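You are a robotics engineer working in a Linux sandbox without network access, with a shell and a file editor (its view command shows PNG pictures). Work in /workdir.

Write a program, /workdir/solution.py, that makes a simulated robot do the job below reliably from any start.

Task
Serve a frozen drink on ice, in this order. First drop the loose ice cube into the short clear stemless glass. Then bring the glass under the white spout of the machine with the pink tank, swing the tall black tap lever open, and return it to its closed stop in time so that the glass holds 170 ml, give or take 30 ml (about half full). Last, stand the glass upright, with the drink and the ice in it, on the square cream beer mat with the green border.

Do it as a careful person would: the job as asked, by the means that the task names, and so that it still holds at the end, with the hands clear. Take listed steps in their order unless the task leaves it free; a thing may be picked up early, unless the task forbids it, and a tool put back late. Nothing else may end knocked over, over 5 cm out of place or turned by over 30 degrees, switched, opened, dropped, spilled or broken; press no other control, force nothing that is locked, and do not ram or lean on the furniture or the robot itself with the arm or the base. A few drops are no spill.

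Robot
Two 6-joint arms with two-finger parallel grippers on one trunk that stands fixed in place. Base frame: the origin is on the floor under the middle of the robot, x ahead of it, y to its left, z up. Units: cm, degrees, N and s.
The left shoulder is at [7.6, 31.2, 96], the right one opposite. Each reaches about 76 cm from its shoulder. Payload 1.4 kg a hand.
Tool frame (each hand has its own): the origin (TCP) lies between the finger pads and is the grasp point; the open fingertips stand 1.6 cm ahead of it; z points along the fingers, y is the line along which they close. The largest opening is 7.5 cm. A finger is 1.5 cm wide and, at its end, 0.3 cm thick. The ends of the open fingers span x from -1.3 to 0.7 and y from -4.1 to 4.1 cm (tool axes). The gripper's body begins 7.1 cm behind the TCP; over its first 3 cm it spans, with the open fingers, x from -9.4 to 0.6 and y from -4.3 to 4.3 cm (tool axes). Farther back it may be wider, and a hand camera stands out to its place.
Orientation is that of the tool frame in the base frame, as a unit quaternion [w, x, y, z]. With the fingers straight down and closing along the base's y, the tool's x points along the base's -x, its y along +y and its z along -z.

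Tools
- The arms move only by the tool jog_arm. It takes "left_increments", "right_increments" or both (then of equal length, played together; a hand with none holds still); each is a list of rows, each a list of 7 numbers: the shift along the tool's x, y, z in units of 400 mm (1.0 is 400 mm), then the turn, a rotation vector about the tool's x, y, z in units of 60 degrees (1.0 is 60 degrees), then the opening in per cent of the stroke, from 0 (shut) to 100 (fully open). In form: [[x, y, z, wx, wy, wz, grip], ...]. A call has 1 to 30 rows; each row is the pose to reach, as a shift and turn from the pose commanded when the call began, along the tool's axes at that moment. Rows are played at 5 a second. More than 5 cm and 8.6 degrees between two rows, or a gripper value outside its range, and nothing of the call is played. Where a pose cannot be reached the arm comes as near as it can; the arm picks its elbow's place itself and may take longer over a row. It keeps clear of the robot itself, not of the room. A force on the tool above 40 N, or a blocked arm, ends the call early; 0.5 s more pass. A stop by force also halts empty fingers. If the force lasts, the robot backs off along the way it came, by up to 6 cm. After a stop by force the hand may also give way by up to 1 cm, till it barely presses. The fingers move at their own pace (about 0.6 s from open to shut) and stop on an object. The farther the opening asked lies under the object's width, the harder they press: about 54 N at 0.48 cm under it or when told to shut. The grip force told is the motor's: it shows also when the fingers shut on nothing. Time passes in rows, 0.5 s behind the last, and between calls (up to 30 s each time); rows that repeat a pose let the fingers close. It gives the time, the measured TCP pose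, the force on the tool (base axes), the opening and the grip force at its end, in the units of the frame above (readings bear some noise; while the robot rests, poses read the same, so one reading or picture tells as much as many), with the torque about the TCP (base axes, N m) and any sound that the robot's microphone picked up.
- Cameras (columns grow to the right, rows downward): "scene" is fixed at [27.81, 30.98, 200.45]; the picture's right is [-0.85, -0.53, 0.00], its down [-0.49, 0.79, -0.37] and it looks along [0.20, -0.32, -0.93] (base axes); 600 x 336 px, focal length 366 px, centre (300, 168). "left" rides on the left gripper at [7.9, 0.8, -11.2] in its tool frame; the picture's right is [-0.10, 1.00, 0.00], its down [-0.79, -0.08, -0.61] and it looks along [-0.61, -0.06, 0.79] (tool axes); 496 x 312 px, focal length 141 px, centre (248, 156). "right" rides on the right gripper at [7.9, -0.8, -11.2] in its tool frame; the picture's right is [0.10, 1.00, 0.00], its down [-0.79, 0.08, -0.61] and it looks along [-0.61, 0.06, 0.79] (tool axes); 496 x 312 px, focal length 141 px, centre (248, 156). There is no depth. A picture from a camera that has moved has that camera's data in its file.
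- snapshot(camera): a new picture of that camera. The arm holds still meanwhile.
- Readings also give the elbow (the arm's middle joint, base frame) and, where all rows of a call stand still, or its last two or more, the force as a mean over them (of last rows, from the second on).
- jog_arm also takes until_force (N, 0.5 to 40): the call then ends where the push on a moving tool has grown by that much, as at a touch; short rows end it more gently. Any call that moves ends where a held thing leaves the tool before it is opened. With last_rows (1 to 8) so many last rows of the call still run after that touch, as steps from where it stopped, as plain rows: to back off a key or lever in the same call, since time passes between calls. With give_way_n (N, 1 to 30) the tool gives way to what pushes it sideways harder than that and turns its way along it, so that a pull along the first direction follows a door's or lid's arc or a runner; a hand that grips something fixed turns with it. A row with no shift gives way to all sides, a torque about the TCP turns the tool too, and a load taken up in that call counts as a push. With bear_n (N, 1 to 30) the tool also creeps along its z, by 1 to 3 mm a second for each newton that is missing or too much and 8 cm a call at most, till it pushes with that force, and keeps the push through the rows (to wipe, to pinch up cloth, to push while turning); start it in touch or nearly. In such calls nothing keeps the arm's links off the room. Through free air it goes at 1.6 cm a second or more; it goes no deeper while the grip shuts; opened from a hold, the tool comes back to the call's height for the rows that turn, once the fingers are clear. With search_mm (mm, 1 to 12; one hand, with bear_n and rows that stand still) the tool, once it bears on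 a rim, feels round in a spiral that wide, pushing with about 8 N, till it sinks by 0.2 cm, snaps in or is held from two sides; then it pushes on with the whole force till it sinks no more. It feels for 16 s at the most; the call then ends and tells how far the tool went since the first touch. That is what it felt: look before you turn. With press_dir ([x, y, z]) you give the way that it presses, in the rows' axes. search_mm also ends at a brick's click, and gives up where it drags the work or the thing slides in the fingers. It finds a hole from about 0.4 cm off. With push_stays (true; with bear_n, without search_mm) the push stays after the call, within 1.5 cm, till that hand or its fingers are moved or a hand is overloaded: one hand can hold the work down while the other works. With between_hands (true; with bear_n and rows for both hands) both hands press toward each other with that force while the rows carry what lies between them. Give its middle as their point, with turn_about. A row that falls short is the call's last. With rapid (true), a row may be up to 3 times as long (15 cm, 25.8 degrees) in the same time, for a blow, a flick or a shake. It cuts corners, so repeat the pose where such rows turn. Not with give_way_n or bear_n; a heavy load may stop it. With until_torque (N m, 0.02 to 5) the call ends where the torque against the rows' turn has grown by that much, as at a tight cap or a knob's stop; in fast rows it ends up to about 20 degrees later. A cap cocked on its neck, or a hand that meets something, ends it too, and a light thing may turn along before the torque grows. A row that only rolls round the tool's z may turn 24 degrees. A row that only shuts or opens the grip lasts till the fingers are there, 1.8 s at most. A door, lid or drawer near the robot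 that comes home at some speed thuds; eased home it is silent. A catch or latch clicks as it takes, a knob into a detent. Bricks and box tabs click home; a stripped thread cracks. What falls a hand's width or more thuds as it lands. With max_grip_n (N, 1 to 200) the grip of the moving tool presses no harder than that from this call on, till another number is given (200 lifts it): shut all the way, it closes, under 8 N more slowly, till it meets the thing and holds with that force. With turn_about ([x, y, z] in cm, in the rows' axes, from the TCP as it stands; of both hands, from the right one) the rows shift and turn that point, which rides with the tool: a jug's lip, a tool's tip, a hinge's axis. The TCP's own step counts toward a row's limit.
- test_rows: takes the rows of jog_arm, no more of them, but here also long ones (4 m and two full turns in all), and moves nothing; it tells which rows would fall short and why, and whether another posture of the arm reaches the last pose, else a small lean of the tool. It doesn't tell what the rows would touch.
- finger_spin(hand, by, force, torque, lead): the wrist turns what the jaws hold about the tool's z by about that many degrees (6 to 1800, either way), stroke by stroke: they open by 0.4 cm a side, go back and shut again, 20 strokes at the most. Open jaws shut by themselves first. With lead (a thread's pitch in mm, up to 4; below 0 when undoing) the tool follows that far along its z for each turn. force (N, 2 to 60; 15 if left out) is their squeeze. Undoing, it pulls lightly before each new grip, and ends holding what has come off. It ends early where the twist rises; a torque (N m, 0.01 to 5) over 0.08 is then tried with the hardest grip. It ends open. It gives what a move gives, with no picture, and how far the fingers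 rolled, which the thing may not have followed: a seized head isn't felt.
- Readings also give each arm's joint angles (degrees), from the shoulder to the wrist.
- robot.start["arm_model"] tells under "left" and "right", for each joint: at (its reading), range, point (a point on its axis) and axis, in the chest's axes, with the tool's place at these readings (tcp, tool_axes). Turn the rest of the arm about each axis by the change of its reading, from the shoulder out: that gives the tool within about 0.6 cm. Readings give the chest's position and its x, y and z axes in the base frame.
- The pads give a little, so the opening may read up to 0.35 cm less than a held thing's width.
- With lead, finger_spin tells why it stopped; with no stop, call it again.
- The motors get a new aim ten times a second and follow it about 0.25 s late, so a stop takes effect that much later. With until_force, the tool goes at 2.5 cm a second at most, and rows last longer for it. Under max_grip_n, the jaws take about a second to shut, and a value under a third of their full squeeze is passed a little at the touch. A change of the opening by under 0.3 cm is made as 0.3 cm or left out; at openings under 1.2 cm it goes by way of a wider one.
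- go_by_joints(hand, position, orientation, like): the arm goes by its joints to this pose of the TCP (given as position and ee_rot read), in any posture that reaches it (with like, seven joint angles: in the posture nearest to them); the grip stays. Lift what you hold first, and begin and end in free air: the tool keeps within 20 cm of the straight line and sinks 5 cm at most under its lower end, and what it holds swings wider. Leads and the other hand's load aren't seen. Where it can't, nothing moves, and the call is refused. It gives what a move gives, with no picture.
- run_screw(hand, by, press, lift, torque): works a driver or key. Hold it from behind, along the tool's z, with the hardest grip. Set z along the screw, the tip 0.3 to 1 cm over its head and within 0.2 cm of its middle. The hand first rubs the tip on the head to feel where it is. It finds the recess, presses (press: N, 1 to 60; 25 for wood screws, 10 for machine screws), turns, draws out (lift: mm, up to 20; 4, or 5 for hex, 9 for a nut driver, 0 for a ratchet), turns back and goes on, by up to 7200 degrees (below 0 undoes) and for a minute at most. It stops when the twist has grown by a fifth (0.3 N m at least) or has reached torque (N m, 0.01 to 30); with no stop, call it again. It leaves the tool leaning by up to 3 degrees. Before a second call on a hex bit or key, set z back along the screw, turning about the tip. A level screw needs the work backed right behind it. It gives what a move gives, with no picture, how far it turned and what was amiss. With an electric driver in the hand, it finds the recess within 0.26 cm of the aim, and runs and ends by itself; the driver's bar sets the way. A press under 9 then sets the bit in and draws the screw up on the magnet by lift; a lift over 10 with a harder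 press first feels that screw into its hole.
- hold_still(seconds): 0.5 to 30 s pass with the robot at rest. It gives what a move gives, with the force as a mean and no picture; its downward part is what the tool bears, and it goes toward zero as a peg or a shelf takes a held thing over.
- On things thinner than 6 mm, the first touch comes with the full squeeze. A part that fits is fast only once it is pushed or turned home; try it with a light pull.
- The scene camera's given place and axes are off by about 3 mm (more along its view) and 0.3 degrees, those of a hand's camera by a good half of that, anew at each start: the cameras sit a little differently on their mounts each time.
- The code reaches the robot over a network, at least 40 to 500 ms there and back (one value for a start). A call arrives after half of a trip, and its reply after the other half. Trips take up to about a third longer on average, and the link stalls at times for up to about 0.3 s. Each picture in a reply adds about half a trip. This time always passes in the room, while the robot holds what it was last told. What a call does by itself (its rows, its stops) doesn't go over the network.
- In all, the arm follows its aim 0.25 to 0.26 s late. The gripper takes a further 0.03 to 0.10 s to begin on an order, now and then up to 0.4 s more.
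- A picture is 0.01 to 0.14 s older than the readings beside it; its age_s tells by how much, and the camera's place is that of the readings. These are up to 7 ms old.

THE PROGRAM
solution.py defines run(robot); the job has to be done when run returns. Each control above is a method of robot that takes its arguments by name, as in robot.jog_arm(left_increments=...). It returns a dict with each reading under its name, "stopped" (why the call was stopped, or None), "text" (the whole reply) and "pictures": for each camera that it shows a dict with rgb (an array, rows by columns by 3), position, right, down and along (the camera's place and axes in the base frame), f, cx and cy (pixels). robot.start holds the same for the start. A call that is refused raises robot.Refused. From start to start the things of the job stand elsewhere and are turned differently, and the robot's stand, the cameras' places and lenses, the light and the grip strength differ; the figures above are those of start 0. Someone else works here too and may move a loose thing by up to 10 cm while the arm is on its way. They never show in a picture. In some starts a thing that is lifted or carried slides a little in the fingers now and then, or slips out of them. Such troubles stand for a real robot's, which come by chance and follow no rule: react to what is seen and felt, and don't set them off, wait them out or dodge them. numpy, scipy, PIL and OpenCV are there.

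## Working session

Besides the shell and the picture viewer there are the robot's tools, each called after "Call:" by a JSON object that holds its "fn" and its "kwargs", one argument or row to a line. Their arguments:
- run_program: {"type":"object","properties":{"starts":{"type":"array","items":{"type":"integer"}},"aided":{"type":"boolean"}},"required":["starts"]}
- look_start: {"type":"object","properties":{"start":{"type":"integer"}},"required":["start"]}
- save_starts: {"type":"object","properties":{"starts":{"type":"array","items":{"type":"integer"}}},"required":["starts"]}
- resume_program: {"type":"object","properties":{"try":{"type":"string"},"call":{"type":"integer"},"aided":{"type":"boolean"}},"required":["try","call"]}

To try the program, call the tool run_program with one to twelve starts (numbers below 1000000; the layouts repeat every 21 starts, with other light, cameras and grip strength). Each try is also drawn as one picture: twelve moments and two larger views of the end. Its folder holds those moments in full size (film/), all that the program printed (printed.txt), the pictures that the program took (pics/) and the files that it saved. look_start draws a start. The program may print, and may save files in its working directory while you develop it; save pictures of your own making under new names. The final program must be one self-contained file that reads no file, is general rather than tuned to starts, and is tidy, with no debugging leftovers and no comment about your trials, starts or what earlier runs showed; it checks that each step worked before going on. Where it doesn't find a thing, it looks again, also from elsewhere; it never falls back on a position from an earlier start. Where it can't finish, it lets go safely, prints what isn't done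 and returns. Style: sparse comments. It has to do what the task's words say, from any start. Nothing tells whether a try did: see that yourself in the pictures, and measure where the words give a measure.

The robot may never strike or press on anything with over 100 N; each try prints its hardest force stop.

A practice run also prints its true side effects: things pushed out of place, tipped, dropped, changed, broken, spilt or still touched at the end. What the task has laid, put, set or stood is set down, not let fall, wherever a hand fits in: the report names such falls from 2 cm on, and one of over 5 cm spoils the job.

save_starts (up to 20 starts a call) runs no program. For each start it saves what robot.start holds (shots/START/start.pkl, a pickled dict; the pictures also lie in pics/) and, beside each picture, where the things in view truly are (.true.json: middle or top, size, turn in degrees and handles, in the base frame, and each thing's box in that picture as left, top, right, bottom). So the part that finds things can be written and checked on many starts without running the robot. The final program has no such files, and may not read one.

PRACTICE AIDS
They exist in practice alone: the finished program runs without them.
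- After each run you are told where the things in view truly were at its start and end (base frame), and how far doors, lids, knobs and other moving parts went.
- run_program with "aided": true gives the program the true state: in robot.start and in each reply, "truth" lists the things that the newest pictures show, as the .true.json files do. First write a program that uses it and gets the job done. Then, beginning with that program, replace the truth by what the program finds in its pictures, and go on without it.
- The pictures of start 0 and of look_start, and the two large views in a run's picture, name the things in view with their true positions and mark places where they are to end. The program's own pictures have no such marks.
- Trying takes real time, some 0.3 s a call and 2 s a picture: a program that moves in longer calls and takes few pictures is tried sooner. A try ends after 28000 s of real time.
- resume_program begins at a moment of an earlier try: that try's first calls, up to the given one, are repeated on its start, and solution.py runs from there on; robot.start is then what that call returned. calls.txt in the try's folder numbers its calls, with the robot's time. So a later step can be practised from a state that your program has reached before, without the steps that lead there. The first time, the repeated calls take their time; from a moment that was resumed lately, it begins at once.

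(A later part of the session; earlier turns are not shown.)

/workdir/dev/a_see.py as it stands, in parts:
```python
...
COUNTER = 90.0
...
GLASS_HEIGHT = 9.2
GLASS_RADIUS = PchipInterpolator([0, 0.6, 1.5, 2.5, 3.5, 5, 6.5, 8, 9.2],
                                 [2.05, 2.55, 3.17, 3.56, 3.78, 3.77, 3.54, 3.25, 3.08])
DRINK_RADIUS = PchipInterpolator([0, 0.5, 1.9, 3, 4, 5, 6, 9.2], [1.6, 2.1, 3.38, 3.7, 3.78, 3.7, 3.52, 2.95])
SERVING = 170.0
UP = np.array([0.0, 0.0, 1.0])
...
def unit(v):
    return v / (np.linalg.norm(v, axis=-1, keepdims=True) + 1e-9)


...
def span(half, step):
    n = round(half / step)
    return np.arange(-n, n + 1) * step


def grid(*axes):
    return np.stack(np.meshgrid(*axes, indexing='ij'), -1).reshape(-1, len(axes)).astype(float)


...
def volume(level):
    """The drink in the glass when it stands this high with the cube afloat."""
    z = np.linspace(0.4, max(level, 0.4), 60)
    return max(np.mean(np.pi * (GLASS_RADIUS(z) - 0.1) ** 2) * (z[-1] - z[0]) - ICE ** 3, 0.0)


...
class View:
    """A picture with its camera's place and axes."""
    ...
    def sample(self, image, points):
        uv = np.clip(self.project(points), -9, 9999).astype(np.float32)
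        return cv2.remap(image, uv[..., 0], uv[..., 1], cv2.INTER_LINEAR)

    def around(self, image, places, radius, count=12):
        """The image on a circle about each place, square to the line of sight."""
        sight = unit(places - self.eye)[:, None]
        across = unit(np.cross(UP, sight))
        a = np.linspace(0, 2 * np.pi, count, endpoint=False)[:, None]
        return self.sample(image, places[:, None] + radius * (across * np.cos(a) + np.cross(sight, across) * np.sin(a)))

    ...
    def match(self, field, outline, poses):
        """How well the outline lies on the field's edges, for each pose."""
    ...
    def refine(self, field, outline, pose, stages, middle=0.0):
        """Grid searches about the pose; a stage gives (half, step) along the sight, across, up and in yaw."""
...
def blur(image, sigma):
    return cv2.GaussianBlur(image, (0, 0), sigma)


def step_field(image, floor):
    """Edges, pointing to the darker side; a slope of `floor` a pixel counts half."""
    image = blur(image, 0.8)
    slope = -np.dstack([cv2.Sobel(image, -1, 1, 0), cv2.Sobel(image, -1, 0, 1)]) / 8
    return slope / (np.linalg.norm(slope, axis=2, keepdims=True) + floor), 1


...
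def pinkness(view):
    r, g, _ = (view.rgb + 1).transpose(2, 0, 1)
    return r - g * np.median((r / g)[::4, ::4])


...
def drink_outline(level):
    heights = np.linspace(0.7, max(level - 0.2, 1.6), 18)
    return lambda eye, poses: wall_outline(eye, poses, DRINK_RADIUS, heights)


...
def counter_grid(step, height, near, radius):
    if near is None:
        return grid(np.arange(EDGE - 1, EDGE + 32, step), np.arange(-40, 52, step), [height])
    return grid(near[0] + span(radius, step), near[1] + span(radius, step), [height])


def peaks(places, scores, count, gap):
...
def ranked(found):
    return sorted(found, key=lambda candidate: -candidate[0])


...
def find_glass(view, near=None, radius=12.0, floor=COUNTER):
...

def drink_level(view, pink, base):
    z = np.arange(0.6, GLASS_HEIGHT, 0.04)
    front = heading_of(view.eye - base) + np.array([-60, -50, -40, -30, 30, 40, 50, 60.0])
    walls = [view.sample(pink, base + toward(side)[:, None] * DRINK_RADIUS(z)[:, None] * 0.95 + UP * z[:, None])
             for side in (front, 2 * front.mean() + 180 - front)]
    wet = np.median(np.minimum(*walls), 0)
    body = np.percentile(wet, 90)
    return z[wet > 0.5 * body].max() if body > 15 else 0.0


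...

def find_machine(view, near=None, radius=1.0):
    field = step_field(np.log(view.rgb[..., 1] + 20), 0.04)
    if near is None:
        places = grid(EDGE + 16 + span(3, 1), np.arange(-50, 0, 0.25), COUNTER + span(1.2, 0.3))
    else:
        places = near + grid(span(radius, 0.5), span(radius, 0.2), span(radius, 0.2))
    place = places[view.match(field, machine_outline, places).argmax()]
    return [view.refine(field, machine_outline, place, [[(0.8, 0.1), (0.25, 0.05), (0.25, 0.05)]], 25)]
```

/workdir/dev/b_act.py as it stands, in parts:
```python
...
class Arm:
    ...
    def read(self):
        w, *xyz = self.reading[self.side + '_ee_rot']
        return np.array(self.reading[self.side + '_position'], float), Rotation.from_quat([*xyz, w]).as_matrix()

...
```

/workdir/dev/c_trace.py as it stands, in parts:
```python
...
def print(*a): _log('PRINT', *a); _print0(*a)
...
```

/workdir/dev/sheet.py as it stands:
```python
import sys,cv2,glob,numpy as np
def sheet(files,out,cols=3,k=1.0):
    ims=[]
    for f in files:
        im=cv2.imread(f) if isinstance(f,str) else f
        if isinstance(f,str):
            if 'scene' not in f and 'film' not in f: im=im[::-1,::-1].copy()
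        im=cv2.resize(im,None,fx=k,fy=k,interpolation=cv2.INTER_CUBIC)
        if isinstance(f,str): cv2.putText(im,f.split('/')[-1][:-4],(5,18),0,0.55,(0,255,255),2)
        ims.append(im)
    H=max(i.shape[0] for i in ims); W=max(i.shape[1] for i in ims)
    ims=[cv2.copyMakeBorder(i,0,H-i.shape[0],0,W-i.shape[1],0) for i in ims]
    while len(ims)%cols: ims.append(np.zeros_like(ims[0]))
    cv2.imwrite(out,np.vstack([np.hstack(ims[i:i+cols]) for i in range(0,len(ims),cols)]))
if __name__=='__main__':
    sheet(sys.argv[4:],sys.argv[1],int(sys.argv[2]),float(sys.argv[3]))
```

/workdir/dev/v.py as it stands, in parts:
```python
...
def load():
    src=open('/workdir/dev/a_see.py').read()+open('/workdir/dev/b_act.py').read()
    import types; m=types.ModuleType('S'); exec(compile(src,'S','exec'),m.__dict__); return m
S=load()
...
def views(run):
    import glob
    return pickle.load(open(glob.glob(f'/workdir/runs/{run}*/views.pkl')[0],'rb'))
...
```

View /workdir/out/a.png

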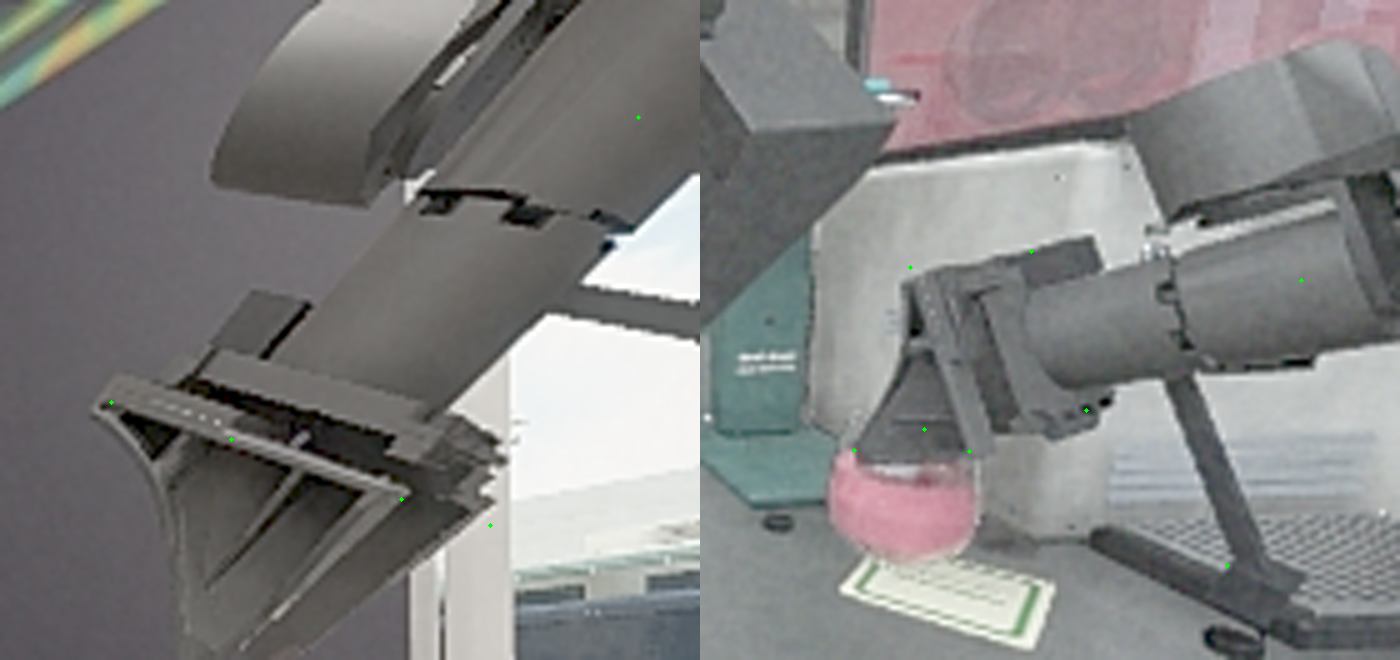

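```bash
cd /workdir && python3 - <<'E'
s=open('dev/a_see.py').read()
def rep(a,b):
    global s
    assert s.count(a)==1,(s.count(a),a)
    s=s.replace(a,b)
rep("DRINK_RADIUS = PchipInterpolator([0, 0.5, 1.9, 3, 4, 5, 6, 9.2], [1.6, 2.1, 3.38, 3.7, 3.78, 3.7, 3.52, 2.95])",
    "DRINK_RADIUS = PchipInterpolator([0.3, 0.8, 2.2, 3.3, 4.3, 5.3, 6.3, 9.2], [1.6, 2.1, 3.38, 3.7, 3.78, 3.7, 3.52, 2.95])")
rep("heights = np.linspace(0.7, max(level - 0.2, 1.6), 18)","heights = np.linspace(1.0, max(level - 0.5, 2.4), 18)")
a=s.index("def drink_level"); b=s.index("def find_machine")
s=s[:a]+'''def drink_level(view, base):
    """Fits a plane to the drink's top, for it sloshes under the tap."""
    z, u = np.arange(1.0, GLASS_HEIGHT, 0.04), span(0.88, 0.055)
    across = unit(np.cross(UP, base - view.eye))
    pink = view.sample(pinkness(view), base + (DRINK_RADIUS(z)[:, None] * u)[..., None] * across + UP * z[:, None, None])
    body = np.percentile(np.median(pink, 1), 90)
    if body < 15:
        return 0.0
    top = ((pink > 0.5 * body) * z[:, None]).max(0)
    tilts = grid(span(1.5, 0.05), np.arange(0, 1.6, 0.04))
    rest = top - tilts @ [u, np.sqrt(1 - u * u)]
    levels = np.median(rest, 1)
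    return levels[np.minimum(abs(rest - levels[:, None]), 0.3).sum(1).argmin()]


def fit_drink(view, base, level, reach):
    """The filled glass near a given place: score and place."""
    return view.refine(step_field(pinkness(view), 4.0), drink_outline(level), base, [
        [(3 * reach, reach / 2), (reach, reach / 6), (reach, reach / 6)], [(0.6, 0.1), (0.15, 0.05), (0.2, 0.05)]], 3)


def find_drink(view, near=None, radius=12.0, floor=COUNTER):
    pink = blur(pinkness(view), 1.0)
    places = counter_grid(0.5, floor, near, radius)
    inside = np.percentile(view.around(pink, places + 3 * UP, 2.0), 25, 1)
    outside = np.percentile(view.around(pink, places + 3 * UP, 5.0), 60, 1)
    return ranked(fit_drink(view, place, 5.5, 0.9) for place in peaks(places, inside - outside, 3, 3))


'''+s[b:]
open('dev/a_see.py','w').write(s)
E
cd dev && cat > lev.py <<'E'
from v import *
import time
for r in sys.argv[1:]:
    G=[v for v in views(r) if v['who'].startswith('gauge')]
    base=np.array(G[0]['T']['glass'][0])-[0,0,4.6]; level=0; print(r,base)
    for v in G:
        W=S.View(v['pic']); t=time.process_time()
        b=base; l=max(level,3)
        for reach in (1.2,0.3):
            sc,b=S.fit_drink(W,b,l,reach); l=S.drink_level(W,b)
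        zc=v['T']['cube'][0][2]-93
        if sc>0.45: base,level=b,l
        print('  %.2f'%sc,b,'level %.2f  ice+1.3 %.1f  diff %.2f | %.0f ml true %.0f  top %.2f (%.2fs)'%(l,zc+1.3,l-zc-1.3,S.volume(l),S.volume(zc+1.3),l+b[2]-93-zc-1.3,time.process_time()-t), v['T']['tap'][2])
E
python3 lev.py 014 015_start2 015_start3
```

```text
014 [ 62.9 -29.8  93. ]
  0.08 [ 66.22 -31.99  92.37] level 0.00  ice+1.3 3.0  diff -3.00 | 0 ml true 65  top -3.63 (0.06s) -0.0
  0.78 [ 62.25 -28.17  94.01] level 2.88  ice+1.3 3.3  diff -0.42 | 60 ml true 78  top 0.60 (0.06s) 0.9
  0.78 [ 62.11 -28.11  94.08] level 2.82  ice+1.3 3.3  diff -0.48 | 58 ml true 78  top 0.60 (0.06s) 0.9
  0.77 [ 61.88 -27.79  94.19] level 2.77  ice+1.3 3.3  diff -0.53 | 56 ml true 78  top 0.66 (0.06s) 0.9
  0.78 [ 61.78 -27.68  94.22] level 2.81  ice+1.3 3.4  diff -0.59 | 58 ml true 82  top 0.63 (0.06s) 3.0
  0.77 [ 62.15 -28.07  94.09] level 2.94  ice+1.3 3.5  diff -0.56 | 63 ml true 86  top 0.52 (0.07s) 3.0
  0.78 [ 62.28 -28.21  94.01] level 3.11  ice+1.3 3.6  diff -0.49 | 70 ml true 90  top 0.52 (0.06s) 3.0
  0.78 [ 62.51 -28.46  93.9 ] level 3.52  ice+1.3 3.9  diff -0.38 | 87 ml true 103  top 0.52 (0.07s) 6.3
  0.78 [ 62.62 -28.57  93.93] level 3.53  ice+1.3 4.1  diff -0.57 | 87 ml true 111  top 0.35 (0.07s) 6.3
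  0.77 [ 62.82 -28.78  93.83] level 4.02  ice+1.3 4.4  diff -0.38 | 108 ml true 124  top 0.45 (0.06s) 6.3
  0.78 [ 62.72 -28.75  93.9 ] level 4.25  ice+1.3 4.5  diff -0.25 | 118 ml true 128  top 0.64 (0.06s) 6.3
  0.78 [ 63.01 -29.06  93.73] level 4.52  ice+1.3 4.9  diff -0.38 | 129 ml true 145  top 0.35 (0.06s) 6.3
  0.79 [ 63.14 -29.2   93.65] level 4.80  ice+1.3 5.2  diff -0.40 | 141 ml true 158  top 0.25 (0.06s) 6.3
  0.80 [ 63.21 -29.27  93.63] level 5.08  ice+1.3 5.4  diff -0.32 | 153 ml true 166  top 0.31 (0.08s) 6.3
  0.80 [ 63.4  -29.48  93.54] level 5.69  ice+1.3 5.9  diff -0.21 | 178 ml true 186  top 0.33 (0.06s) -0.0
  0.79 [ 63.41 -29.49  93.59] level 5.59  ice+1.3 5.9  diff -0.31 | 174 ml true 186  top 0.28 (0.06s) -0.0
015_start2 [ 61.6 -28.7  93. ]
  0.10 [ 63.66 -29.7   92.92] level 0.00  ice+1.3 3.0  diff -3.00 | 0 ml true 65  top -3.08 (0.06s) -0.0
  0.76 [ 61.46 -27.72  93.81] level 3.20  ice+1.3 3.6  diff -0.40 | 74 ml true 90  top 0.42 (0.06s) 6.0
  0.77 [ 61.63 -27.9   93.77] level 3.69  ice+1.3 3.8  diff -0.11 | 94 ml true 99  top 0.67 (0.06s) 6.0
  0.76 [ 61.7  -27.98  93.76] level 3.67  ice+1.3 4.1  diff -0.43 | 93 ml true 111  top 0.33 (0.06s) 6.0
  0.77 [ 61.9  -28.19  93.66] level 4.19  ice+1.3 4.3  diff -0.11 | 115 ml true 120  top 0.55 (0.07s) 5.9
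  0.78 [ 61.96 -28.26  93.65] level 4.24  ice+1.3 4.6  diff -0.36 | 117 ml true 133  top 0.29 (0.08s) 5.9
  0.78 [ 62.06 -28.36  93.57] level 4.67  ice+1.3 4.8  diff -0.13 | 135 ml true 141  top 0.44 (0.08s) 5.9
  0.78 [ 62.03 -28.33  93.63] level 4.74  ice+1.3 5.1  diff -0.36 | 138 ml true 154  top 0.27 (0.06s) 5.8
  0.78 [ 62.19 -28.5   93.54] level 5.03  ice+1.3 5.3  diff -0.27 | 151 ml true 162  top 0.27 (0.06s) 5.8
  0.78 [ 62.06 -28.37  93.62] level 4.91  ice+1.3 5.6  diff -0.69 | 146 ml true 174  top -0.07 (0.06s) 5.8
  0.78 [ 62.09 -28.4   93.56] level 5.68  ice+1.3 6.0  diff -0.32 | 178 ml true 190  top 0.25 (0.06s) -0.0
  0.80 [ 62.15 -28.46  93.5 ] level 5.84  ice+1.3 6.0  diff -0.16 | 184 ml true 190  top 0.34 (0.06s) -0.0
015_start3 [ 61.4 -18.9  93. ]
  0.08 [ 60.44 -19.02  93.87] level 0.00  ice+1.3 3.0  diff -3.00 | 0 ml true 65  top -2.13 (0.06s) -0.0
  0.76 [ 60.   -18.82  94.11] level 3.29  ice+1.3 3.8  diff -0.51 | 77 ml true 99  top 0.60 (0.06s) 6.9
  0.75 [ 60.23 -19.05  93.96] level 3.69  ice+1.3 4.0  diff -0.31 | 94 ml true 107  top 0.65 (0.07s) 6.9
  0.76 [ 60.34 -19.09  93.94] level 3.78  ice+1.3 4.4  diff -0.62 | 98 ml true 124  top 0.32 (0.08s) 6.8
  0.76 [ 60.81 -19.57  93.74] level 4.94  ice+1.3 4.9  diff 0.04 | 147 ml true 145  top 0.78 (0.08s) 8.8
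  0.76 [ 61.02 -19.85  93.69] level 5.20  ice+1.3 5.3  diff -0.10 | 158 ml true 162  top 0.59 (0.07s) 8.8
  0.77 [ 60.95 -19.78  93.7 ] level 5.88  ice+1.3 5.7  diff 0.18 | 186 ml true 178  top 0.89 (0.09s) 8.8
  0.78 [ 60.64 -19.39  93.78] level 5.56  ice+1.3 6.1  diff -0.54 | 173 ml true 194  top 0.24 (0.09s) -0.0
  0.77 [ 60.64 -19.46  93.72] level 5.88  ice+1.3 6.1  diff -0.22 | 186 ml true 194  top 0.51 (0.09s) -0.0
```

```bash
cd /workdir/dev && python3 - <<'E'
from v import *
from sheet import sheet
ims=[]
for r in ('014','015_start2','015_start3'):
    G=[v for v in views(r) if v['who'].startswith('gauge')]
    true=np.array(G[0]['T']['glass'][0])-[0,0,4.6]
    W=S.View(G[0]['pic']); f=S.find_glass(W,true,2.5,93.0); print(r,true,f[:3]); base=f[0][1]
    W=S.View(G[-1]['pic']); pink=S.pinkness(W)
    z=np.arange(-0.5,9.5,0.02); u=np.arange(-5,5,0.02); across=S.unit(np.cross(S.UP,base-W.eye))
    P=base+u[None,:,None]*across+S.UP*z[:,None,None]
    im=W.sample(W.rgb,P); pk=W.sample(pink,P); im0=W.sample(S.View(G[0]['pic']).rgb,P)
    for zz in (0.4,0.6,0.8,1,1.4,1.8,2.2,2.6,3,3.5,4,4.5,5,5.4,5.8,6,6.2):
        row=pk[np.argmin(abs(z-zz))]; on=u[row>0.5*np.percentile(row,80)]
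        print('   z %.1f r %.2f mid %.2f pink %.0f  model %.2f glass %.2f'%(zz,(on.max()-on.min())/2,(on.max()+on.min())/2,np.percentile(row,80),S.DRINK_RADIUS(zz),S.GLASS_RADIUS(zz))) if r!='014' and len(on) else 0
    for I in (im0,im):
        I=I[::-1,:,::-1].astype(np.uint8).copy()
        for zz in np.arange(0,9.3,0.2):
            for s in(-1,1): cv2.circle(I,(int((5+s*S.GLASS_RADIUS(zz))*50),int((9.5-zz)*50)),1,(0,255,0),-1)
        ims.append(I)
sheet(ims[::2]+ims[1::2],'../out/a.png',3,0.9)
E
```

```text
014 [ 62.9 -29.8  93. ] [(np.float64(0.1703206453892902), array([ 63.97, -30.04,  93.35])), (np.float64(0.16116396742949746), array([ 66.56, -32.19,  93.29])), (np.float64(0.1587185206014503), array([ 64.17, -30.23,  93.73]))]
015_start2 [ 61.6 -28.7  93. ] [(np.float64(0.2038991979796878), array([ 62.67, -29.08,  93.72])), (np.float64(0.20332915781522656), array([ 62.58, -29.  ,  93.75])), (np.float64(0.19386662084087616), array([ 62.42, -28.88,  93.42]))]
   z 0.4 r 2.45 mid -0.03 pink 31  model 1.70 glass 2.39
   z 0.6 r 2.59 mid -0.03 pink 41  model 1.90 glass 2.55
   z 0.8 r 2.76 mid -0.04 pink 55  model 2.10 glass 2.70
   z 1.0 r 2.99 mid -0.05 pink 69  model 2.30 glass 2.85
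   z 1.4 r 3.35 mid -0.07 pink 83  model 2.73 glass 3.12
   z 1.8 r 3.54 mid -0.06 pink 84  model 3.12 glass 3.31
   z 2.2 r 3.64 mid -0.04 pink 84  model 3.38 glass 3.47
   z 2.6 r 3.70 mid -0.04 pink 85  model 3.53 glass 3.59
   z 3.0 r 3.76 mid -0.02 pink 88  model 3.65 glass 3.71
   z 3.5 r 3.81 mid 0.01 pink 94  model 3.72 glass 3.78
   z 4.0 r 3.78 mid -0.00 pink 96  model 3.77 glass 3.78
   z 4.5 r 3.71 mid 0.01 pink 95  model 3.78 glass 3.78
   z 5.0 r 3.63 mid 0.01 pink 90  model 3.73 glass 3.77
   z 5.4 r 3.63 mid 0.03 pink 73  model 3.69 glass 3.74
   z 5.8 r 3.42 mid 0.10 pink 45  model 3.62 glass 3.68
   z 6.0 r 3.10 mid 0.20 pink 22  model 3.58 glass 3.64
   z 6.2 r 2.32 mid 0.52 pink 6  model 3.54 glass 3.60
015_start3 [ 61.4 -18.9  93. ] [(np.float64(0.3282208931584575), array([ 64.04, -22.29,  93.64])), (np.float64(0.3032464332082147), array([ 61.02, -19.9 ,  93.7 ])), (np.float64(0.3031329289062459), array([ 60.99, -19.91,  93.7 ]))]
   z 0.4 r 3.14 mid -0.48 pink 50  model 1.70 glass 2.39
   z 0.6 r 3.36 mid -0.46 pink 64  model 1.90 glass 2.55
   z 0.8 r 3.57 mid -0.49 pink 70  model 2.10 glass 2.70
   z 1.0 r 3.76 mid -0.52 pink 72  model 2.30 glass 2.85
   z 1.4 r 3.91 mid -0.51 pink 75  model 2.73 glass 3.12
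   z 1.8 r 4.02 mid -0.54 pink 73  model 3.12 glass 3.31
   z 2.2 r 4.15 mid -0.45 pink 72  model 3.38 glass 3.47
   z 2.6 r 4.22 mid -0.44 pink 73  model 3.53 glass 3.59
   z 3.0 r 4.25 mid -0.45 pink 77  model 3.65 glass 3.71
   z 3.5 r 4.28 mid -0.46 pink 81  model 3.72 glass 3.78
   z 4.0 r 4.26 mid -0.44 pink 81  model 3.77 glass 3.78
   z 4.5 r 4.16 mid -0.44 pink 80  model 3.78 glass 3.78
   z 5.0 r 4.05 mid -0.43 pink 79  model 3.73 glass 3.77
   z 5.4 r 4.00 mid -0.40 pink 73  model 3.69 glass 3.74
   z 5.8 r 3.87 mid -0.39 pink 59  model 3.62 glass 3.68
   z 6.0 r 3.77 mid -0.35 pink 44  model 3.58 glass 3.64
   z 6.2 r 3.55 mid -0.27 pink 25  model 3.54 glass 3.60
```

View /workdir/out/a.png

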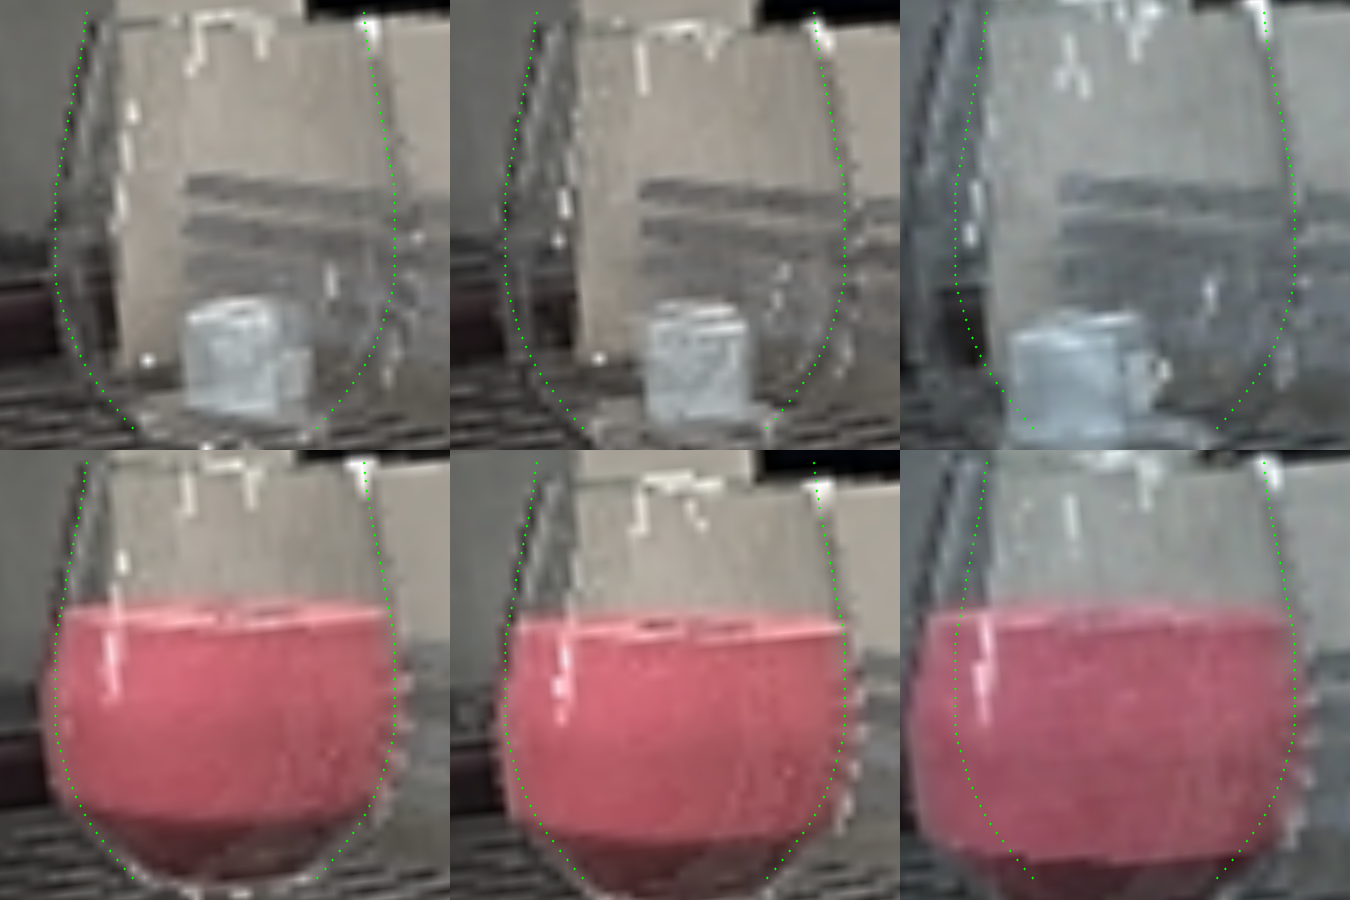

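```bash
cd /workdir/dev && cat > fitd.py <<'E'
from v import *
from scipy.optimize import minimize
from scipy.interpolate import PchipInterpolator as P
F=[]
for r in ('014','015_start2','015_start3'):
    for v in views(r):
        T=v['T']; g=np.array(T['glass'][0]); zc=T['cube'][0][2]-(g[2]-4.6)
        if zc>4.3 and abs(T['cube'][0][0]-g[0])<3 and (v['who'].startswith('gauge<fill') or v['who'].startswith('sight_glass') or v['who'].startswith('hover')):
            W=S.View(v['pic']); sc,b=S.fit_drink(W,g-[0,0,4.6],5.8,1.2)
            if sc>0.6: F.append([W,S.step_field(S.pinkness(W),12.0),b,g-[0,0,4.6],v['who'][:12],zc+1.3])
print(len(F))
Z=np.array([0.4,1.2,2.2,3.1,4,5,6,9.2]); R=np.array([1.7,2.5,3.38,3.67,3.8,3.75,3.58,2.95])
def sc(R,refit=False):
    S.DRINK_RADIUS=P(Z,R); t=0
    for f in F:
        if refit: s,f[2]=f[0].refine(f[1],S.drink_outline(5.9),f[2],[[(0.4,0.1),(0.06,0.03),(0.12,0.03)]],3)
        else: s=f[0].match(f[1],S.drink_outline(5.9),f[2][None])[0]
        t+=s
    return t/len(F)
for it in range(6):
    sc(R,True)
    for i in (0,1,2,3,5,6):
        c=R[i]+np.arange(-.12,.121,.02); ss=[]
        for x in c: Q=R.copy(); Q[i]=x; ss.append(sc(Q))
        R[i]=c[np.argmax(ss)]
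    print(R,sc(R))
for f in F: print(f[4],f[2]-f[3],'level %.2f'%(S.drink_level(f[0],f[2])-f[5]))
E
python3 fitd.py
```

```text
22
[1.76 2.48 3.44 3.67 3.8  3.69 3.5  2.95] 0.5695118318367796
[1.74 2.5  3.46 3.67 3.8  3.65 3.48 2.95] 0.5715195725200478
[1.74 2.52 3.48 3.67 3.8  3.65 3.48 2.95] 0.5727628801266326
[1.74 2.54 3.48 3.67 3.8  3.65 3.48 2.95] 0.5733444321429684
[1.74 2.54 3.48 3.67 3.8  3.65 3.48 2.95] 0.5736360371546928
[1.74 2.54 3.48 3.67 3.8  3.65 3.48 2.95] 0.5736382762620443
gauge<fill<_ [0.67 0.2  0.54] level -0.21
gauge<fill<_ [0.5  0.29 0.66] level -0.38
sight_glass< [-0.76  0.16  0.26] level -0.09
hover<take_g [-0.8   0.06  0.11] level -0.18
sight_glass< [0.34 0.24 0.29] level 0.10
sight_glass< [0.45 0.45 0.2 ] level 0.30
hover<take_g [0.47 0.34 0.12] level -0.11
sight_glass< [0.28 0.07 0.01] level 0.13
gauge<fill [0.5  0.31 0.6 ] level -0.32
gauge<fill [0.55 0.21 0.58] level -0.16
sight_glass< [-0.92  0.09  0.4 ] level -0.16
hover<take_g [-0.83  0.14  0.04] level -0.16
sight_glass< [0.27 0.2  0.18] level 0.37
hover<take_g [0.44 0.33 0.08] level -0.01
sight_glass< [ 0.28  0.03 -0.16] level 0.66
gauge<fill [-0.72 -0.53  0.83] level -0.53
gauge<fill [-0.8  -0.47  0.85] level -0.34
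sight_glass< [-0.46 -0.16  0.39] level -0.13
hover<take_g [-0.43 -0.16  0.22] level -0.18
sight_glass< [-0.43 -0.11  0.23] level -0.01
hover<take_g [-0.38 -0.1   0.08] level -0.14
sight_glass< [-0.39 -0.49  0.38] level 0.31
```

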